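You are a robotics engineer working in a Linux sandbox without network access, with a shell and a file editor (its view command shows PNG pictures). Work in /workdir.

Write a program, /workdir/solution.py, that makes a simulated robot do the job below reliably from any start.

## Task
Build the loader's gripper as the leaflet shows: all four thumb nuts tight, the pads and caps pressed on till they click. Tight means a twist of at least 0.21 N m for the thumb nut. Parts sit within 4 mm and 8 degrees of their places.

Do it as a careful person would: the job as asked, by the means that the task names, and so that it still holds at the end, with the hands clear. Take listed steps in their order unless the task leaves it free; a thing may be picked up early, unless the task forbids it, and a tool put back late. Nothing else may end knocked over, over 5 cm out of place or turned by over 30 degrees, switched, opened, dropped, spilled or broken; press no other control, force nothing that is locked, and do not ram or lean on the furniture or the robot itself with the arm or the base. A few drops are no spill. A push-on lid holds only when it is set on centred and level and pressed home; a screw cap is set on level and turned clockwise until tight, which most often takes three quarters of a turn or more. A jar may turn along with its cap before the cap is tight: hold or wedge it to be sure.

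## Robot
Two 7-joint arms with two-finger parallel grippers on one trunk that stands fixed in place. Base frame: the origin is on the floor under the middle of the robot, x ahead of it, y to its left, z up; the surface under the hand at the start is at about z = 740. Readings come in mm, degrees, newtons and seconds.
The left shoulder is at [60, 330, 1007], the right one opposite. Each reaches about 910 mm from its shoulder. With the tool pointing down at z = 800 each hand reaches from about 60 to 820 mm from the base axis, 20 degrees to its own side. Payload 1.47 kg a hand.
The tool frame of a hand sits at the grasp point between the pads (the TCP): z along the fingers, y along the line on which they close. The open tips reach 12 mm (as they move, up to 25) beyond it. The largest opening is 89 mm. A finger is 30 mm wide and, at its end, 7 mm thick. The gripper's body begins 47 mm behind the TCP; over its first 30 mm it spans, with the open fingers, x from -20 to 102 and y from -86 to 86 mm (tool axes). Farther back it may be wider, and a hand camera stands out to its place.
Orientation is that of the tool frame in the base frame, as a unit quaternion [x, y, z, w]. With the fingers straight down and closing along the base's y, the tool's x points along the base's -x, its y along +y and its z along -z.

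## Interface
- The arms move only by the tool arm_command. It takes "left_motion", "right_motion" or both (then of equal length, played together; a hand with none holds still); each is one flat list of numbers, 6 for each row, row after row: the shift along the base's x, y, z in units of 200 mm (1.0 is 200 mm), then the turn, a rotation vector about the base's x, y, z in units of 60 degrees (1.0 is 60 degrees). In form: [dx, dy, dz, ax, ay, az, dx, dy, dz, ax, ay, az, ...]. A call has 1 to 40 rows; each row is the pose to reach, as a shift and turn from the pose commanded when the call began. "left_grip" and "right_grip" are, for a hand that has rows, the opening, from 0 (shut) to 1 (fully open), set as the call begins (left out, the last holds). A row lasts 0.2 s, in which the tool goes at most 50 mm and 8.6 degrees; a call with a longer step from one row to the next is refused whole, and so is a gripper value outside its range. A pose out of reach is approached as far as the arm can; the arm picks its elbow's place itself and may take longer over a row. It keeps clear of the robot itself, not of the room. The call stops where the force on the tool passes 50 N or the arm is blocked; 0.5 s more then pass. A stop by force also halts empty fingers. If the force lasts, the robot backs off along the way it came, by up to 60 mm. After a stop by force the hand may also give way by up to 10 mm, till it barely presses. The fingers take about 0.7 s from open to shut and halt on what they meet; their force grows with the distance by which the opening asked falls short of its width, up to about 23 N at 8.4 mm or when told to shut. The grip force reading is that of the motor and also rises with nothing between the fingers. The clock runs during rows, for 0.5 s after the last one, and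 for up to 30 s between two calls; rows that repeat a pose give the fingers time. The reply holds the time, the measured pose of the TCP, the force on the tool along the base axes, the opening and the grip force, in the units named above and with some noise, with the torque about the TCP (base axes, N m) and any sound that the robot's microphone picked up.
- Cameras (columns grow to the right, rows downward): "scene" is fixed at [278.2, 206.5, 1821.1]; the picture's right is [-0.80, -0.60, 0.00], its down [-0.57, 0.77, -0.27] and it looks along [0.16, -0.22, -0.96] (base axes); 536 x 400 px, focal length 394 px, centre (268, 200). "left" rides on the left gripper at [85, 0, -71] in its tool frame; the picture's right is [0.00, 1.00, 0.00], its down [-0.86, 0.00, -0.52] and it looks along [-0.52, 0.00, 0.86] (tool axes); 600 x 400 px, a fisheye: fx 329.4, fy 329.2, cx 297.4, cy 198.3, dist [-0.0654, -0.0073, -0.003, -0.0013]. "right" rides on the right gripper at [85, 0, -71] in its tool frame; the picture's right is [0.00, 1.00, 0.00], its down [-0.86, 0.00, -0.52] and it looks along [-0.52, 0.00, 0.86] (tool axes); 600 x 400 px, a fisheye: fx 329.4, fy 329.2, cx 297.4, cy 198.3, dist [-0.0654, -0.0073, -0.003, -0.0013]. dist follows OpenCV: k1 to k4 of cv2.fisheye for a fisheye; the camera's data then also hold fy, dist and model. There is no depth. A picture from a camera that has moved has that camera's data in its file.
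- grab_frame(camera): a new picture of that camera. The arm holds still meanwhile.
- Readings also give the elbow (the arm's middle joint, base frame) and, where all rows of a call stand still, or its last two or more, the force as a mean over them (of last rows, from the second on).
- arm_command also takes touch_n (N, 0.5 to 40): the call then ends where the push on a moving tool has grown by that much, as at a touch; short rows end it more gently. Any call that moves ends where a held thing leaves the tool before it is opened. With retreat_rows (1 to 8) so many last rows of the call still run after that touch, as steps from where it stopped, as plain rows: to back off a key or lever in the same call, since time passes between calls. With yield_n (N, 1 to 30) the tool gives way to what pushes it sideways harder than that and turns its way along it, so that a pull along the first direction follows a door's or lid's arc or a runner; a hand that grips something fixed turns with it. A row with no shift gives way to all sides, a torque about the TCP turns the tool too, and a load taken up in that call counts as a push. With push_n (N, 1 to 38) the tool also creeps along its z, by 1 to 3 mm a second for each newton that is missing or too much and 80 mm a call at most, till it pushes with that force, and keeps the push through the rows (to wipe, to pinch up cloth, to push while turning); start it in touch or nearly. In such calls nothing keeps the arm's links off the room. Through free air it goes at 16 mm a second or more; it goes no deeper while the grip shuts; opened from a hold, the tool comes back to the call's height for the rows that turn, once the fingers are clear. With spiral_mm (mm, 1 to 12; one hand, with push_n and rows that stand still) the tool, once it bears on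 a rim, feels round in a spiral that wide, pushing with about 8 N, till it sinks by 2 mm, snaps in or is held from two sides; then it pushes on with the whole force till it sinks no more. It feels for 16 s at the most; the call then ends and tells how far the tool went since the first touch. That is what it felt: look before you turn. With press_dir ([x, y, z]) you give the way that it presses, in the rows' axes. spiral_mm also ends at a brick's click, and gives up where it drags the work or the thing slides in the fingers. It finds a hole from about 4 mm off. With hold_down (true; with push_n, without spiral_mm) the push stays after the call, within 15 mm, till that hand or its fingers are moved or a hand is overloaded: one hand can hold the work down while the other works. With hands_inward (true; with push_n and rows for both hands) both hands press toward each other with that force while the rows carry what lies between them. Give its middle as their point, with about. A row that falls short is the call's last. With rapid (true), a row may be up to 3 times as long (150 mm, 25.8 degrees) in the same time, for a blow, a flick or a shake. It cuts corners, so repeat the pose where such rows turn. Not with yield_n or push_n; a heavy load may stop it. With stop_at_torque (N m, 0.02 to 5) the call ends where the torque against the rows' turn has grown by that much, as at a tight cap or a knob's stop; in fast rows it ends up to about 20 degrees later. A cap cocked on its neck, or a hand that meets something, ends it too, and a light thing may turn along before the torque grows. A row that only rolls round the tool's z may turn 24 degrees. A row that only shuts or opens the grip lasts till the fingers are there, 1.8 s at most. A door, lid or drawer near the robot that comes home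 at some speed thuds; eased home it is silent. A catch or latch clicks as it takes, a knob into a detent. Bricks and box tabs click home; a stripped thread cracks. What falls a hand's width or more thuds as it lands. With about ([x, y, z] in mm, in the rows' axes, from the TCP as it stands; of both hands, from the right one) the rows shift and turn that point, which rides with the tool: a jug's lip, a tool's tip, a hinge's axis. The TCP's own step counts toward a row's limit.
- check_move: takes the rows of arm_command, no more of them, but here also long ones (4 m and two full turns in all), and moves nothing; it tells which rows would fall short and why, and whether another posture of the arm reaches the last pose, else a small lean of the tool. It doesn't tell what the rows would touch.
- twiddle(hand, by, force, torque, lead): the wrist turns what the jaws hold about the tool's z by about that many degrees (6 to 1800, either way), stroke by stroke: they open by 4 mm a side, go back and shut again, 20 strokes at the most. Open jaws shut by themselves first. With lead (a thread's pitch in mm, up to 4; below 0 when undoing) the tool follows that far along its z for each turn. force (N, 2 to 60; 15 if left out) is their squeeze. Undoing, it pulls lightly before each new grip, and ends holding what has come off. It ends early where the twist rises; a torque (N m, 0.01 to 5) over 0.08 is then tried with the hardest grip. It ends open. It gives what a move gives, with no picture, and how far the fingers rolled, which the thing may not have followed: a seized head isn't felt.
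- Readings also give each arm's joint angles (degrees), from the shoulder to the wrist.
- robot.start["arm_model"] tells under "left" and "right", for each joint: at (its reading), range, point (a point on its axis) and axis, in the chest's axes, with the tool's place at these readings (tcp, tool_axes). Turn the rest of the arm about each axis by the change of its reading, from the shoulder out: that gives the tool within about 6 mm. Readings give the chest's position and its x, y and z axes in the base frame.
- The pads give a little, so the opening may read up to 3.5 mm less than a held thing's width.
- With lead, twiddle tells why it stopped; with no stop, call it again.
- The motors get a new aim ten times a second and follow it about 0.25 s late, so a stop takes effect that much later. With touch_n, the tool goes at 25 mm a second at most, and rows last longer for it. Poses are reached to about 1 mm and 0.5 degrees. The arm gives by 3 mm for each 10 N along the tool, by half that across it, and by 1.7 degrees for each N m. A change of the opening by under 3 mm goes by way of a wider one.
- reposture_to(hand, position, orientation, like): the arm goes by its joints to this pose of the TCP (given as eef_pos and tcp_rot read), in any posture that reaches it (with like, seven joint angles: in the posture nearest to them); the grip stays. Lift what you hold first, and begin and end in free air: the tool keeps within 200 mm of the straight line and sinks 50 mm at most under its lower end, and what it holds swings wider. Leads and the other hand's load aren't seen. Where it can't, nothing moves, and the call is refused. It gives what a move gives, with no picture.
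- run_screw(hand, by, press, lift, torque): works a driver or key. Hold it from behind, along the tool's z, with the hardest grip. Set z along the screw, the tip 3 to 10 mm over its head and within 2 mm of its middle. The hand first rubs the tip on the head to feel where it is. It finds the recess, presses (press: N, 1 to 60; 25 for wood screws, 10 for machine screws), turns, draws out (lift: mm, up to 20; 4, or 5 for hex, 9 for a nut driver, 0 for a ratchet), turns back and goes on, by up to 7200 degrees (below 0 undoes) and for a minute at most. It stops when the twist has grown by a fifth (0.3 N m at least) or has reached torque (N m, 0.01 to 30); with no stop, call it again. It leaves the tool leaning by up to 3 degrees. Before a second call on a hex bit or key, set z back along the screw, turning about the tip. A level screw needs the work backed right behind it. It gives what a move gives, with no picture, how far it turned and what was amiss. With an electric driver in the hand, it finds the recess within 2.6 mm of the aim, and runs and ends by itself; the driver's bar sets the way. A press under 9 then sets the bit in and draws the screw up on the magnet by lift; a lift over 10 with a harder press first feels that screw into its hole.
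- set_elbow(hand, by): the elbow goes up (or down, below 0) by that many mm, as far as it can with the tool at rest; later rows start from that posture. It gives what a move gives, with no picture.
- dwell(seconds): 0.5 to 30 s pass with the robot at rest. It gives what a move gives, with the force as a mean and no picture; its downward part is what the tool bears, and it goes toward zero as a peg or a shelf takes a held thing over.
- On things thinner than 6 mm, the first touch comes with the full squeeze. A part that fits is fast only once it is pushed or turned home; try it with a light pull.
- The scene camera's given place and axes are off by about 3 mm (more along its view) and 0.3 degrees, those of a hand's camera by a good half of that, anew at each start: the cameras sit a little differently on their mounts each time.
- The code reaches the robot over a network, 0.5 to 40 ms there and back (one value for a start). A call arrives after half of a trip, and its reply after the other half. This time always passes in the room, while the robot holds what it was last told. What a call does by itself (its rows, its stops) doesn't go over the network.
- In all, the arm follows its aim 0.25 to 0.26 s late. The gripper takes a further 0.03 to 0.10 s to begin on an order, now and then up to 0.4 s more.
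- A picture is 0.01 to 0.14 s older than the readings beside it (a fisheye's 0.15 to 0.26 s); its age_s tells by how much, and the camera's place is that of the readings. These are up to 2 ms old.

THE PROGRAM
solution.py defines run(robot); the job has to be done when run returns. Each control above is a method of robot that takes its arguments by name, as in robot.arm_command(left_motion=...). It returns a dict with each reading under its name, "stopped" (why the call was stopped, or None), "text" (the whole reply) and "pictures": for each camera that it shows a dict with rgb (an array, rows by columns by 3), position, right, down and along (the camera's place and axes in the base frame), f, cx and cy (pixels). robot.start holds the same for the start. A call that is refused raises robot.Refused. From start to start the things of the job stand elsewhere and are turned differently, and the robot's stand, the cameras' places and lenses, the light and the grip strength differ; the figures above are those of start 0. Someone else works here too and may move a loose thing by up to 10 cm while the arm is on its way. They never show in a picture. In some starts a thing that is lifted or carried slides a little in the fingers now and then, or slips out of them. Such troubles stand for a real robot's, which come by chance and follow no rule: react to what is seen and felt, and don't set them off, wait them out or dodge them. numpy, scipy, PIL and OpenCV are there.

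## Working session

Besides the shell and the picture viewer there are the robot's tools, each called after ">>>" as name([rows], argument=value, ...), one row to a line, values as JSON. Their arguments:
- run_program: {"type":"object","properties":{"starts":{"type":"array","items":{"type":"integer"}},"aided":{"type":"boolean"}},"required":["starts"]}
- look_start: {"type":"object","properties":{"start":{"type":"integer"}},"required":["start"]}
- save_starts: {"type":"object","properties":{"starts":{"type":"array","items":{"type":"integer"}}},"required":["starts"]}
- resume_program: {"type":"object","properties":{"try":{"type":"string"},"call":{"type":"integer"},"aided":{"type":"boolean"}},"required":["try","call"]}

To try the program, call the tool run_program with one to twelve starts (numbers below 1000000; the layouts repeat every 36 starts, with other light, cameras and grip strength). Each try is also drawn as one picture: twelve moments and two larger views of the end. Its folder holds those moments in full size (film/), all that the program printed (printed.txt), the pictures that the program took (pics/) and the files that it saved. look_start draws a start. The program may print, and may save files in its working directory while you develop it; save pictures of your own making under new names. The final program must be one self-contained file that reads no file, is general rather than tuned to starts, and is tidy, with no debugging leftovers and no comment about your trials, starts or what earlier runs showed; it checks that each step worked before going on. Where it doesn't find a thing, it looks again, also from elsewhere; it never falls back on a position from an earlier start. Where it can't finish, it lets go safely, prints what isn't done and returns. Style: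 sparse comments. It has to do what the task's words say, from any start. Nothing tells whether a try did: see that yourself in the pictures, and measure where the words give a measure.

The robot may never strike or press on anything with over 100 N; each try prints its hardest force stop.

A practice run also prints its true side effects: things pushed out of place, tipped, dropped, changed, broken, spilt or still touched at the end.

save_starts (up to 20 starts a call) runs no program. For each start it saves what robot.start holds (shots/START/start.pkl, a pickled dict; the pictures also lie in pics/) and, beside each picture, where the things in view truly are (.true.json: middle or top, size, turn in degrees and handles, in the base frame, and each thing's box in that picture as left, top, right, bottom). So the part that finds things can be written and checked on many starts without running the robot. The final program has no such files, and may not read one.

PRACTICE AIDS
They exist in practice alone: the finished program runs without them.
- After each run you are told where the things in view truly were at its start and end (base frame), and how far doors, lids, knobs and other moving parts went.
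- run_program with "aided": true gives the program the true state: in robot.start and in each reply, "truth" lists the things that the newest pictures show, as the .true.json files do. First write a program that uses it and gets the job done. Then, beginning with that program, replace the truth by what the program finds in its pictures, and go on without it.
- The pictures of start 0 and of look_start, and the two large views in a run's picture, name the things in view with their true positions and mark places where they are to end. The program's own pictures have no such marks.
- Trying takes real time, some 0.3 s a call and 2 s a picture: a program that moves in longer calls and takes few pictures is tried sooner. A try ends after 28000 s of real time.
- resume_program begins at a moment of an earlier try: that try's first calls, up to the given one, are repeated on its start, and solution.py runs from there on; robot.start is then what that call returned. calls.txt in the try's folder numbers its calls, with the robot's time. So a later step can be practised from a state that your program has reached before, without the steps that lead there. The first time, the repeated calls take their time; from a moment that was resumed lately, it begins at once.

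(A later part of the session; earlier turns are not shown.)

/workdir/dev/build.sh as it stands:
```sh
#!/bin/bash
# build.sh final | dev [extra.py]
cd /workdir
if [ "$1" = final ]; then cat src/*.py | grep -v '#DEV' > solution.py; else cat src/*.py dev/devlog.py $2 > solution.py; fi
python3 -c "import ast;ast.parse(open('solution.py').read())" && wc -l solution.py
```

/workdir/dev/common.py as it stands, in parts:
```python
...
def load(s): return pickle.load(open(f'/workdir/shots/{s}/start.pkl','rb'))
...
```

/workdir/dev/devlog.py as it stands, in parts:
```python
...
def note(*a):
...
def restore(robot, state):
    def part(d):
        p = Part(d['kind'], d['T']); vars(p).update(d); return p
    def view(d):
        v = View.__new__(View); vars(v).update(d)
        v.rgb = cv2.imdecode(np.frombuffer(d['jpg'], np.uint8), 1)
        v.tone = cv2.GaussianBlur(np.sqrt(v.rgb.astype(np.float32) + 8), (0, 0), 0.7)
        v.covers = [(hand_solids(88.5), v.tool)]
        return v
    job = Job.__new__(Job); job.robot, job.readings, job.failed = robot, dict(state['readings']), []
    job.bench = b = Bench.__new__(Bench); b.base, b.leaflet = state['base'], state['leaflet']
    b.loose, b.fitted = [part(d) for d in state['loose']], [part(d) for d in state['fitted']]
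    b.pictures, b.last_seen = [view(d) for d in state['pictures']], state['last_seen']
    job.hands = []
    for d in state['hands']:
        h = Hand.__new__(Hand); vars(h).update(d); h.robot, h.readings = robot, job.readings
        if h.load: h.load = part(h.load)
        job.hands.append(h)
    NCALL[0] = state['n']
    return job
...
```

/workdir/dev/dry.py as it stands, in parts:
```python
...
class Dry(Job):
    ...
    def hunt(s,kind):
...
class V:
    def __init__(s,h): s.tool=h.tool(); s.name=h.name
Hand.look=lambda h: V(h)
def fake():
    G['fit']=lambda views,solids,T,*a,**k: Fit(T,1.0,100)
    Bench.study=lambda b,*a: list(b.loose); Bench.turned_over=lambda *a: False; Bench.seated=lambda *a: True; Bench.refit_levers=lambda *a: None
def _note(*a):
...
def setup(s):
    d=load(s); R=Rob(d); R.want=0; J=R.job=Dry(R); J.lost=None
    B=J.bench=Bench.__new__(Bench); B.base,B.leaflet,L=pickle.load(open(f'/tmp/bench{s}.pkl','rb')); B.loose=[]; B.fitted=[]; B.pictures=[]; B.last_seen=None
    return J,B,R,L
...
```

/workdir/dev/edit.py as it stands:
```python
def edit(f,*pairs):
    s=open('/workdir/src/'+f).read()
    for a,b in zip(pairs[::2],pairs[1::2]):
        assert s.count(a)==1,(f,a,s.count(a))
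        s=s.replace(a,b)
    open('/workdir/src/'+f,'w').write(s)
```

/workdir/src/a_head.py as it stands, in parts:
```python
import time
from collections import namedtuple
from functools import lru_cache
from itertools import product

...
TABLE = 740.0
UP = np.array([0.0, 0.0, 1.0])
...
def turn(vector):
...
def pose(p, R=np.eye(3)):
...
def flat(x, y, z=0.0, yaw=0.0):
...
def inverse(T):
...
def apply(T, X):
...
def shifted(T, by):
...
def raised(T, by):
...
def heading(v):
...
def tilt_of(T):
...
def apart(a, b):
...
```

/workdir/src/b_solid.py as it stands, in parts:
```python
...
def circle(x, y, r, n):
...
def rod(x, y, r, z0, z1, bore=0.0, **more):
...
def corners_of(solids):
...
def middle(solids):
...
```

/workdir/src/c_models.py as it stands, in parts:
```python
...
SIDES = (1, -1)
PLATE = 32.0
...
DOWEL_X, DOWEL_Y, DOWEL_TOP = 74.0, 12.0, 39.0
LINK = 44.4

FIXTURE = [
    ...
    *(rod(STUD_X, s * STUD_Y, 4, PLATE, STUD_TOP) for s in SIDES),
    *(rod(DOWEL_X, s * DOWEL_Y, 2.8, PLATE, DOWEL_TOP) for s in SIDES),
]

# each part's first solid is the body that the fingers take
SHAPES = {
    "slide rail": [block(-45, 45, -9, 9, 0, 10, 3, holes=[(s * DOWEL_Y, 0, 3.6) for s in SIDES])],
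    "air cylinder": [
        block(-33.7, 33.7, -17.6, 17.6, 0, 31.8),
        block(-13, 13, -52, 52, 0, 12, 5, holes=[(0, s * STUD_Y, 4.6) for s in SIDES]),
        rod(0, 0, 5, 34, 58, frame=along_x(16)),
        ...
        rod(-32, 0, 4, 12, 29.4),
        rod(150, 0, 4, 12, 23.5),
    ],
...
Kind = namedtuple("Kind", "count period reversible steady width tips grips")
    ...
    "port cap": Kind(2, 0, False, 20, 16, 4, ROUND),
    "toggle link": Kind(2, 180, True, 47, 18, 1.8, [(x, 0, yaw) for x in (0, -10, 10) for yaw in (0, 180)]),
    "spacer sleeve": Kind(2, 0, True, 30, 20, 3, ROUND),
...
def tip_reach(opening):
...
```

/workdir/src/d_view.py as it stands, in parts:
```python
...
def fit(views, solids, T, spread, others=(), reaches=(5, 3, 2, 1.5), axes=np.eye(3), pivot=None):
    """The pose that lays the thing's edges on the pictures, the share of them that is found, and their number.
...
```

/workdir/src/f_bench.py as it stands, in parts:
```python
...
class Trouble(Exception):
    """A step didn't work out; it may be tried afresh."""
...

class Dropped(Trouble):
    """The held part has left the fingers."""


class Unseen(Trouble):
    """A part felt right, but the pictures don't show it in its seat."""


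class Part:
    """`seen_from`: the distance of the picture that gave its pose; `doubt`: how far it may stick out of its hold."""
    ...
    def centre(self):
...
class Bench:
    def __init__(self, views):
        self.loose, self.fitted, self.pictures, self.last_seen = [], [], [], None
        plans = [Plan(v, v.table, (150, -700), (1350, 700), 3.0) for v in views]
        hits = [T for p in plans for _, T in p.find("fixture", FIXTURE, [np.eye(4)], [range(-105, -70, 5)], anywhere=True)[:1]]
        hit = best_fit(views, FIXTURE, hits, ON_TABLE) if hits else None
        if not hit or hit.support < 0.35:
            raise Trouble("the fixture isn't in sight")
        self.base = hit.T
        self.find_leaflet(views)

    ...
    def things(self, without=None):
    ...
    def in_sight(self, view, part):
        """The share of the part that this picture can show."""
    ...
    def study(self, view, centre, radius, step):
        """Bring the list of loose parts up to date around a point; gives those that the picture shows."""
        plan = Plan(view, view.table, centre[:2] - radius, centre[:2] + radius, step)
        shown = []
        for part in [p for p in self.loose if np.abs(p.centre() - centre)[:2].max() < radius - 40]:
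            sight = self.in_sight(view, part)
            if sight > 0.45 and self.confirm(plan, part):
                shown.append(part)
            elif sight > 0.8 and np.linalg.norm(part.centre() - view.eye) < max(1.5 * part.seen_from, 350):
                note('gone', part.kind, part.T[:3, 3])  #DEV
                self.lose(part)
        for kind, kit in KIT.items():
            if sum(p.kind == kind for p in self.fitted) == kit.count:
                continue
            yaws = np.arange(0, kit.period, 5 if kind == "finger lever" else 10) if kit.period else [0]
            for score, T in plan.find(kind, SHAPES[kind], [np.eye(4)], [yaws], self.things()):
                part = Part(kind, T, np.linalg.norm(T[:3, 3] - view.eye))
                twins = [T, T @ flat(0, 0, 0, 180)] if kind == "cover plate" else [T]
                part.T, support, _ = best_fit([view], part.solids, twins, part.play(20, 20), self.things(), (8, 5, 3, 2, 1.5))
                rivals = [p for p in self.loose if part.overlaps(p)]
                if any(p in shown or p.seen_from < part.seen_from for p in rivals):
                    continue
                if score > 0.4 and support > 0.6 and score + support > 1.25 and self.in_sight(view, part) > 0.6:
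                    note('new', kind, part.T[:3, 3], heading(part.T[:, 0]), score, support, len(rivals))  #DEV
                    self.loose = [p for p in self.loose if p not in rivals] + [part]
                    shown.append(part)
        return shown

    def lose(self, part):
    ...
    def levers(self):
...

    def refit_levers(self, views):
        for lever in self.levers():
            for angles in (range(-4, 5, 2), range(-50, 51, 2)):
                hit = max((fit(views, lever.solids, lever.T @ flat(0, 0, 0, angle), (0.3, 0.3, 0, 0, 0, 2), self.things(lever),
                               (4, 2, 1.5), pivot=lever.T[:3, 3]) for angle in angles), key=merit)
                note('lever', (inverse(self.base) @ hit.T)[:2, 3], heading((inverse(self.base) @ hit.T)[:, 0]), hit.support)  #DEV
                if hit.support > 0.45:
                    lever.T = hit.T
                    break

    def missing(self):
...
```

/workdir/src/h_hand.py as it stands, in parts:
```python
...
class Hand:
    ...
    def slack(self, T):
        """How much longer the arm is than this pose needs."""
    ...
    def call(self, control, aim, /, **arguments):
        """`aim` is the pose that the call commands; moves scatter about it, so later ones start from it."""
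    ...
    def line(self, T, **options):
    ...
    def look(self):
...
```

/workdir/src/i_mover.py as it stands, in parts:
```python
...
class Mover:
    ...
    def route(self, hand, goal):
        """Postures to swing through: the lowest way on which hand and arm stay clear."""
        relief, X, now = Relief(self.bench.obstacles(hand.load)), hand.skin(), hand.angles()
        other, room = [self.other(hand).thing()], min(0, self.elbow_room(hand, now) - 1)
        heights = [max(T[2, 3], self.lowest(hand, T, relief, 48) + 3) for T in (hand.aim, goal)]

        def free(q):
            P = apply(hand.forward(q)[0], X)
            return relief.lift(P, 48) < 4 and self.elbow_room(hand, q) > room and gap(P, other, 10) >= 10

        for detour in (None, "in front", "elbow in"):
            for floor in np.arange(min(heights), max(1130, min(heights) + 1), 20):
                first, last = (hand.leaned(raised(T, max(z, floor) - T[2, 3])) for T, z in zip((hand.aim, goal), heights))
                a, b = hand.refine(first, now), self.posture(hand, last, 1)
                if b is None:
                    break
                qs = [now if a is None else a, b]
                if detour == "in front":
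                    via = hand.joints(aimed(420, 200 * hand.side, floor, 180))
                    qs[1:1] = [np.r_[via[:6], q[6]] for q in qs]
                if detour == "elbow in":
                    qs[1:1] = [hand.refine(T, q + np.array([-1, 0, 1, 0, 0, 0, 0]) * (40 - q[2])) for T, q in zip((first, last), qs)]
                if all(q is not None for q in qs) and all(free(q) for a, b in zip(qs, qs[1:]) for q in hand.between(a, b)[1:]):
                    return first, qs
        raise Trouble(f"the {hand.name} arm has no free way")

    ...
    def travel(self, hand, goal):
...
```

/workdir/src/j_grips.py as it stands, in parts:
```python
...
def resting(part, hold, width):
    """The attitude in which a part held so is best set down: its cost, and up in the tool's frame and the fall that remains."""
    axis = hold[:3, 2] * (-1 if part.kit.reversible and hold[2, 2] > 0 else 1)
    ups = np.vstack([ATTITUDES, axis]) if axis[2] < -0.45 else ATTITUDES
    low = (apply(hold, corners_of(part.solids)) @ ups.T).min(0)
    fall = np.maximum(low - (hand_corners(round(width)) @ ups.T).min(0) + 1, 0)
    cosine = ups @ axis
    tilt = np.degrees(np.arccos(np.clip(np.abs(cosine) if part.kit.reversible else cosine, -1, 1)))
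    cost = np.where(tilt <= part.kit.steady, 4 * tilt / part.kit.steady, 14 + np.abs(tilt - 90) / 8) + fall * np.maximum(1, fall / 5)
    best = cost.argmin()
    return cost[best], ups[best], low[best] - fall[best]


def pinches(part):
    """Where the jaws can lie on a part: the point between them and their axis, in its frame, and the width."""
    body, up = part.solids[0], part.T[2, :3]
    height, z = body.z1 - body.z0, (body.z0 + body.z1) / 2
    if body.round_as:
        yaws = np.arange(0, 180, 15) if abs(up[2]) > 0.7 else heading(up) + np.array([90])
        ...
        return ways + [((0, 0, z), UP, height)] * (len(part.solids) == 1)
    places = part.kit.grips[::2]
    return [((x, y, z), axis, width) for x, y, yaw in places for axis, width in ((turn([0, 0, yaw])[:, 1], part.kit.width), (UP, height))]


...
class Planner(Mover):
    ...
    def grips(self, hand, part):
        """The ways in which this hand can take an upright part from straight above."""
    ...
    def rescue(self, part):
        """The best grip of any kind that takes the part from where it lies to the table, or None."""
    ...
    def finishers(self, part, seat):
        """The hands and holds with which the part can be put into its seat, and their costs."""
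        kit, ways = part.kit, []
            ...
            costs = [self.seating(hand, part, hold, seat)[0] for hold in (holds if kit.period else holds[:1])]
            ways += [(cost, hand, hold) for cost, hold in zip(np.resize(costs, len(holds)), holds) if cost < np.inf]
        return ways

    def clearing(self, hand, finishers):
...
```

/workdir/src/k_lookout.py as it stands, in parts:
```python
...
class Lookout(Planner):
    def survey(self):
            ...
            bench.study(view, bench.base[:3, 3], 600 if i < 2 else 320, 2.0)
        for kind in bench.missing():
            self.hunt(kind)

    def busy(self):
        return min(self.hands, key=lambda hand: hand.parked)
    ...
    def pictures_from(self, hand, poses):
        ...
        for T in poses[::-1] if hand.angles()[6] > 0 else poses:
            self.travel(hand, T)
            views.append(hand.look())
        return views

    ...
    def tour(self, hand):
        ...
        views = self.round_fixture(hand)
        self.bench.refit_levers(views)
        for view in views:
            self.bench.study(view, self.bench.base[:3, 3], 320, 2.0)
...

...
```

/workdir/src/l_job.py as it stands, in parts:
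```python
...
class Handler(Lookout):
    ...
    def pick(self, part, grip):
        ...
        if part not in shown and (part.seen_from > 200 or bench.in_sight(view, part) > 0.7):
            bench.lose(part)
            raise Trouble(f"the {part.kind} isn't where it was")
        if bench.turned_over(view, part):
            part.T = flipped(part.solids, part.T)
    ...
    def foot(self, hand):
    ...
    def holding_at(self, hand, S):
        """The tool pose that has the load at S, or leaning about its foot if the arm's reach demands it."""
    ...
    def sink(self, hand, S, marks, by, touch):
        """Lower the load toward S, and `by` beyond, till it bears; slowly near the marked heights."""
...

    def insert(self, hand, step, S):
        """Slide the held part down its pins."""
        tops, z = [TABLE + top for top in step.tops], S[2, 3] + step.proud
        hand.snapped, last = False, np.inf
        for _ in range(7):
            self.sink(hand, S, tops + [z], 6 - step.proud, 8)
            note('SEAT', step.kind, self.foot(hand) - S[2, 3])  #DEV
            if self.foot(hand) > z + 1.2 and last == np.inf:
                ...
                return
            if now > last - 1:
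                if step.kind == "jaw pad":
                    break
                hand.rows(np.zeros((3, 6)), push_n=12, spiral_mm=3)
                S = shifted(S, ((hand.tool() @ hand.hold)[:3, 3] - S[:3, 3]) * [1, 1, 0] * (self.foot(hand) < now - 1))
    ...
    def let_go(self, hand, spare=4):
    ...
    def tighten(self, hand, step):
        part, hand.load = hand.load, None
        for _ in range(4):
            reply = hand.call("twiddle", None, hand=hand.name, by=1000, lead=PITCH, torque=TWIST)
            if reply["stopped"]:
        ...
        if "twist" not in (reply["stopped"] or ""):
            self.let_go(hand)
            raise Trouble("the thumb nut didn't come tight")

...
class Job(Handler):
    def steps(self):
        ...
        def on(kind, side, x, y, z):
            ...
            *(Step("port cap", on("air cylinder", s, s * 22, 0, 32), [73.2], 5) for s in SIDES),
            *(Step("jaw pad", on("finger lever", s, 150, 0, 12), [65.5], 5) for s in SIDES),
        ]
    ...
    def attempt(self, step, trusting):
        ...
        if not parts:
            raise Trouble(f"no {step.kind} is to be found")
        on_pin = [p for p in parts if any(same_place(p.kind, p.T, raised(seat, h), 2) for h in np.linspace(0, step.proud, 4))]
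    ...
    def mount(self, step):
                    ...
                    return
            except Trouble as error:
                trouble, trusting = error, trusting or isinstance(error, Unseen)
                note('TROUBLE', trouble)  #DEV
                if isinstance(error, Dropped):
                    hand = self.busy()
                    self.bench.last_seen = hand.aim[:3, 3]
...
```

```bash
cd /workdir/dev; python3 - <<'E'
from edit import edit
edit('c_models.py','''    *(rod(DOWEL_X, s * DOWEL_Y, 2.8, PLATE, DOWEL_TOP) for s in SIDES),
''','''    *(rod(DOWEL_X, s * DOWEL_Y, 2.8, PLATE, DOWEL_TOP) for s in SIDES),
    *(rod(x, s * 60.5, 5, 7, 11) for x in (-185.5, 175.5) for s in SIDES),
''','"toggle link": Kind(2, 180, True, 47,','"toggle link": Kind(2, 180, True, 35,')
edit('f_bench.py','''class Unseen(Trouble):''','''class Missing(Trouble):
    """A search of the whole bench hasn't turned the part up."""


class Unseen(Trouble):''',
'''        self.loose, self.fitted, self.pictures, self.last_seen = [], [], [], None
''','''        self.loose, self.fitted, self.pictures, self.misleading, self.last_seen = [], [], [], [], None
''',
'''                if score > 0.4 and support > 0.6 and score + support > 1.25 and self.in_sight(view, part) > 0.6:
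''','''                needed = 0.8 if any(apart(part.centre(), p) < 12 for p in self.misleading) else max(0.6, 1.25 - score)
                if score > 0.4 and support > needed and self.in_sight(view, part) > 0.6:
''',
'''    def refit_levers(self, views):
        for lever in self.levers():
            for angles in (range(-4, 5, 2), range(-50, 51, 2)):
                hit = max((fit(views, lever.solids, lever.T @ flat(0, 0, 0, angle), (0.3, 0.3, 0, 0, 0, 2), self.things(lever),
                               (4, 2, 1.5), pivot=lever.T[:3, 3]) for angle in angles), key=merit)
                note('lever', (inverse(self.base) @ hit.T)[:2, 3], heading((inverse(self.base) @ hit.T)[:, 0]), hit.support)  #DEV
                if hit.support > 0.45:
                    lever.T = hit.T
                    break
''','''    def refit_lever(self, views, lever, within):
        """Find a fitted lever's swing, up to so many degrees from what it was; False if the pictures don't show it."""
        hit = max((fit(views, lever.solids, lever.T @ flat(0, 0, 0, angle), (0.3, 0.3, 0, 0, 0, 2), self.things(lever),
                       (4, 2, 1.5), pivot=lever.T[:3, 3]) for angle in range(-within, within + 1, 2)), key=merit)
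        note('lever', (inverse(self.base) @ hit.T)[:2, 3], heading((inverse(self.base) @ hit.T)[:, 0]), hit.support)  #DEV
        if hit.support > 0.45:
            lever.T = hit.T
        return hit.support > 0.45
''')
edit('k_lookout.py','''        self.bench.refit_levers(views)
''','''        for lever in self.bench.levers():
            if not self.bench.refit_lever(views, lever, 4):
                self.bench.refit_lever(views, lever, 50)
''',
'''        for kind in bench.missing():
            self.hunt(kind)
''','''        for kind in bench.missing():
            with suppress(Trouble):
                self.hunt(kind)
''',
'''            self.travel(hand, T)
            views.append(hand.look())
''','''            with suppress(NoWay):
                self.travel(hand, T)
                views.append(hand.look())
''')
edit('a_head.py','from collections import namedtuple\n','from collections import namedtuple\nfrom contextlib import suppress\n')
edit('f_bench.py','''class Dropped(Trouble):''','''class NoWay(Trouble):
    """The arm can't get there without touching something."""


class Dropped(Trouble):''')
edit('i_mover.py','raise Trouble(f"the {hand.name} arm has no free way")','raise NoWay(f"the {hand.name} arm has no free way")')
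edit('j_grips.py','''            ways += [(cost, hand, hold) for cost, hold in zip(np.resize(costs, len(holds)), holds) if cost < np.inf]
        return ways
''','''            stretched = part.kind == "thumb nut" and hand.slack(seat @ inverse(holds[0])) < 6
            ways += [(cost + 40 * stretched, hand, hold) for cost, hold in zip(np.resize(costs, len(holds)), holds) if cost < np.inf]
        least = min((cost for cost, _, _ in ways), default=0)
        return [(cost - least, hand, hold) for cost, hand, hold in ways if cost < least + 30]
''',
'''"""The hands and holds with which the part can be put into its seat, and their costs."""''','''"""The hands and holds with which the part can well be put into its seat, and their costs."""''',
'''    cost = np.where(tilt <= part.kit.steady, 4 * tilt / part.kit.steady, 14 + np.abs(tilt - 90) / 8) + fall * np.maximum(1, fall / 5)
''','''    risk = tilt / part.kit.steady
    cost = np.where(risk <= 1, (4 + 2 * risk * fall) * risk, 14 + np.abs(tilt - 90) / 8) + fall * np.maximum(1, fall / 5)
''',
'''    places = part.kit.grips[::2]
    return [((x, y, z), axis, width) for x, y, yaw in places for axis, width in ((turn([0, 0, yaw])[:, 1], part.kit.width), (UP, height))]
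''','''    ways = [((x, y, z), axis, width) for x, y, yaw in part.kit.grips[::2]
            for axis, width in ((turn([0, 0, yaw])[:, 1], part.kit.width), (UP, height))]
    return ways + [((0, 0, z), np.array([1.0, 0, 0]), np.ptp(body.outline[:, 0]))] * (part.kind == "toggle link")
''')
edit('l_job.py','''            bench.lose(part)
            raise Trouble(f"the {part.kind} isn't where it was")''','''            bench.lose(part)
            bench.misleading.append(part.centre())
            raise Trouble(f"the {part.kind} isn't where it was")''',
'''        for _ in range(4):
            reply = hand.call("twiddle"''','''        for _ in range(6):
            reply = hand.call("twiddle"''',
'''            self.let_go(hand)
            raise Trouble("the thumb nut didn't come tight")''','''            self.bench.lose(self.let_go(hand))
            raise Trouble("the thumb nut didn't come tight")''',
'''    def insert(self, hand, step, S):
        """Slide the held part down its pins."""
        tops, z = [TABLE + top for top in step.tops], S[2, 3] + step.proud
        hand.snapped, last = False, np.inf
        for _ in range(7):
            self.sink(hand, S, tops + [z], 6 - step.proud, 8)
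''','''    def over_pin(self, hand, step, S):
        """Hold a pad over its pin, and give its seat by a close picture: the lever swings away from a search by feel."""
        hand.line(self.holding_at(hand, raised(S, 16)), step=4)
        view = hand.look()
        view.covers.append((hand.load.solids, view.tool @ hand.hold))
        self.bench.refit_lever([view], min(self.bench.levers(), key=lambda p: apart(apply(p.T, [PAD_X, 0, 0]), S[:3, 3])), 2)
        note('over_pin', step.seat()[:3, 3] - S[:3, 3])  #DEV
        return pose(step.seat()[:3, 3], S[:3, :3])

    def insert(self, hand, step, S):
        """Slide the held part down its pins."""
        tops, z = [TABLE + top for top in step.tops], S[2, 3] + step.proud
        hand.snapped, last = False, np.inf
        for aside in np.vstack([np.zeros((2, 2)), circle(0, 0, 1, 5)]):
            if step.kind == "jaw pad" and self.foot(hand) > z + 1.2:
                S = shifted(self.over_pin(hand, step, S), np.r_[aside, 0])
            self.sink(hand, S, tops + [z], 6 - step.proud, 8)
''',
'''            if now > last - 1:
                if step.kind == "jaw pad":
                    break
                hand.rows''','''            if now > last - 1 and step.kind != "jaw pad":
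                hand.rows''',
'''on("finger lever", s, 150, 0, 12)''','''on("finger lever", s, PAD_X, 0, 12)''',
'''            raise Trouble(f"no {step.kind} is to be found")''','''            raise Missing(f"no {step.kind} is to be found")''',
'''            except Trouble as error:
                trouble, trusting = error, trusting or isinstance(error, Unseen)
''','''            except Trouble as error:
                if isinstance(error, Missing) and isinstance(trouble, Missing):
                    raise
                trouble, trusting = error, trusting or isinstance(error, Unseen)
''')
edit('c_models.py','LINK = 44.4\n','LINK, PAD_X = 44.4, 150.0\n','rod(150, 0, 4, 12, 23.5)','rod(PAD_X, 0, 4, 12, 23.5)')
E
sed -i 's/Bench.refit_levers=lambda \*a: None/Bench.refit_lever=lambda *a: True/; s/B.pictures=\[\];/B.pictures=[]; B.misleading=[];/; s/def __init__(s,h): s.tool=h.tool(); s.name=h.name/def __init__(s,h): s.tool=h.tool(); s.name=h.name; s.covers=[]/' dry.py
sed -i "s/b.pictures, b.last_seen = \[view(d) for d in state\['pictures'\]\], state\['last_seen'\]/b.pictures, b.last_seen, b.misleading = [view(d) for d in state['pictures']], state['last_seen'], []/" devlog.py; grep -n misleading devlog.py dry.py | cut -c1-80
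cat > t.py <<'E'
from dry import *
J,B,R,L=setup(18)
for kind,T in (('toggle link',flat(600,340,749,20)@pose([0,0,0],turn([90,0,0]))@flat(0,0,-6)),('slide rail',flat(600,340,749,20)@pose([0,0,0],turn([90,0,0]))@flat(0,0,-5))):
    p=Part(kind,T); B.loose=[p]
    t=tm.process_time(); g=J.rescue(p); c,up,low=resting(p,g.hold,g.width)
    print(kind,round(g.cost,1),g.hand.name,'tilt',180-tilt_of(g.tool),'w',g.width,g.opening,'rest',round(c,1),up.round(2),'parttilt',np.degrees(np.arccos(abs(up@g.hold[:3,2]))).round(),'fall',(apply(g.hold,corners_of(p.solids))@up).min()-low, 'bite',tip_reach(g.width)-apply(g.hold,corners_of(p.solids))[:,2].min(),tm.process_time()-t)
E
python3 t.py
```

```text
devlog.py:57:    b.pictures, b.last_seen, b.misleading = [view(d) for d in state
dry.py:61:    B=J.bench=Bench.__new__(Bench); B.base,B.leaflet,L=pickle.load(ope
toggle link 8.0 left tilt 8.103207011345148e-05 w 62.2 78.2 rest 3.4 [ 0.87  0.   -0.5 ] parttilt 30.0 fall 0.0 bite 10.066666666654667 2.0837482360000004
slide rail 6.7 left tilt 8.103207011345148e-05 w 10 26 rest 3.7 [ 0.17  0.7  -0.7 ] parttilt 46.0 fall 0.0 bite 12.133333333318332 1.8885140649999999
```

```bash
cd /workdir/dev; python3 - <<'E'
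from edit import edit
edit('j_grips.py','''    risk = tilt / part.kit.steady
    cost = np.where(risk <= 1, (4 + 2 * risk * fall) * risk, 14 + np.abs(tilt - 90) / 8) + fall * np.maximum(1, fall / 5)
''','''    centre, risk = middle(part.solids[:1]), tilt / part.kit.steady
    excess = np.maximum(ups @ apply(hold, centre) - low + fall - np.hypot(part.kit.width / 2, centre[2]), 0)
    cost = np.where(risk <= 1, (4 + 2 * excess * risk) * risk, 14 + np.abs(tilt - 90) / 8) + fall * np.maximum(1, fall / 5)
''')
E
cat >> t.py <<'E'
for kind,T in (('jaw pad',flat(600,340,751.5,20)@pose([0,0,0],turn([90,0,0]))@flat(0,0,-11)),('thumb nut',flat(600,340,748,20)@pose([0,0,0],turn([75,0,0]))),('flanged bush',flat(600,340,750,20)@pose([0,0,0],turn([105,0,0]))),('port cap',flat(600,340,748,20)@pose([0,0,0],turn([90,0,0]))),('spacer sleeve',flat(600,340,749.5,20)@pose([0,0,0],turn([90,0,0]))),('finger lever',flat(600,340,752,20)@pose([0,0,0],turn([90,0,0]))),('cover plate',flat(600,340,740,20))):
    T=raised(T,740-apply(T,corners_of(SHAPES[kind]))[:,2].min())
    p=Part(kind,T); B.loose=[p]
    t=tm.process_time(); g=J.rescue(p); c,up,low=resting(p,g.hold,g.width)
    print(kind,round(g.cost,1),g.hand.name,'tilt',round(180-tilt_of(g.tool)),'w',g.width,g.opening,'rest',round(c,1),up.round(2),'parttilt',np.degrees(np.arccos(abs(up@g.hold[:3,2]))).round(),'fall',(apply(g.hold,corners_of(p.solids))@up).min()-low, 'bite',tip_reach(g.width)-apply(g.hold,corners_of(p.solids))[:,2].min(),tm.process_time()-t)
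E
python3 t.py
```

```text
toggle link 8.0 left tilt 8.103207011345148e-05 w 62.2 78.2 rest 3.4 [ 0.87  0.   -0.5 ] parttilt 30.0 fall 0.0 bite 10.066666666654667 2.359858575
slide rail 10.9 left tilt 8.103207011345148e-05 w 10 26 rest 4.9 [ 0.   -0.71 -0.71] parttilt 45.0 fall 0.7237133885952183 bite 3.999999999991001 1.974049678
jaw pad 8.7 left tilt 15 w 22.9 38.9 rest 3.3 [ 0.77  0.   -0.64] parttilt 25.0 fall 0.0 bite 19.425130160184132 1.1548639959999996
thumb nut 4.3 left tilt 15 w 28 44 rest 0.0 [ 0.87  0.   -0.5 ] parttilt 0.0 fall 0.0 bite 25.922866992122334 0.6055854390000004
flanged bush 12.8 left tilt 60 w 21.1 37.1 rest 3.4 [-0.26  0.   -0.97] parttilt 30.0 fall 0.0 bite 19.04448666434764 0.596905596
port cap 12.3 left tilt 60 w 15.7 31.7 rest 2.0 [-0.34  0.   -0.94] parttilt 10.0 fall 0.0 bite 18.182849301999866 0.6131254939999993
spacer sleeve 10.8 left tilt 30 w 18.9 34.9 rest 3.3 [ 0.57  0.   -0.82] parttilt 25.0 fall 0.0 bite 13.710958193335234 1.1756311549999996
finger lever 7.3 left tilt 0 w 12 28 rest 4.0 [ 0.    0.71 -0.71] parttilt 45.0 fall 0.410744349023922 bite 9.666666666654667 2.833693321
cover plate 3.4 left tilt 0 w 56 72 rest 0.0 [ 0.  0. -1.] parttilt 0.0 fall 0.0 bite 8.199999999989998 2.199496935999999
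```

```bash
cd /workdir/dev; (python3 dry.py 18 & python3 dry.py 9; wait); cd ..; dev/build.sh dev
```

```text
The gripper is built.
9 [628.  23.] 165s calls 412 rows 869 ['air cylinder:l8deg [785. 189.]->[718. 463.]', 'thumb nut:r0deg [ 642. -418.]->[498. -17.]', 'thumb nut:r0deg [ 561. -353.]->[498. -17.]', 'toggle link:l8deg [751.  50.]->[468.  23.]', 'spacer sleeve:r15deg [ 535. -491.]->[ 527. -417.]', 'thumb nut:r8deg [ 759. -128.]->[ 707. -257.]', 'port cap:l0deg [710. 150.]->[468.  23.]']
The gripper is built.
18 [675. -26.] 188s calls 413 rows 854 ['thumb nut:r0deg [ 746. -475.]->[ 544. -105.]', 'thumb nut:r0deg [ 580. -272.]->[ 544. -105.]', 'flanged bush:l0deg [766. 219.]->[545. -25.]', 'flanged bush cost 11', 'flanged bush:l30deg [825.  30.]->[698. 254.]', 'toggle link:r15deg [ 784. -171.]->[ 514. -104.]', 'cover plate:r8deg [ 803. -365.]->[ 751. -387.]', 'thumb nut cost 12', 'thumb nut:l32deg [803. -14.]->[ 514. -104.]']
2077 solution.py
```

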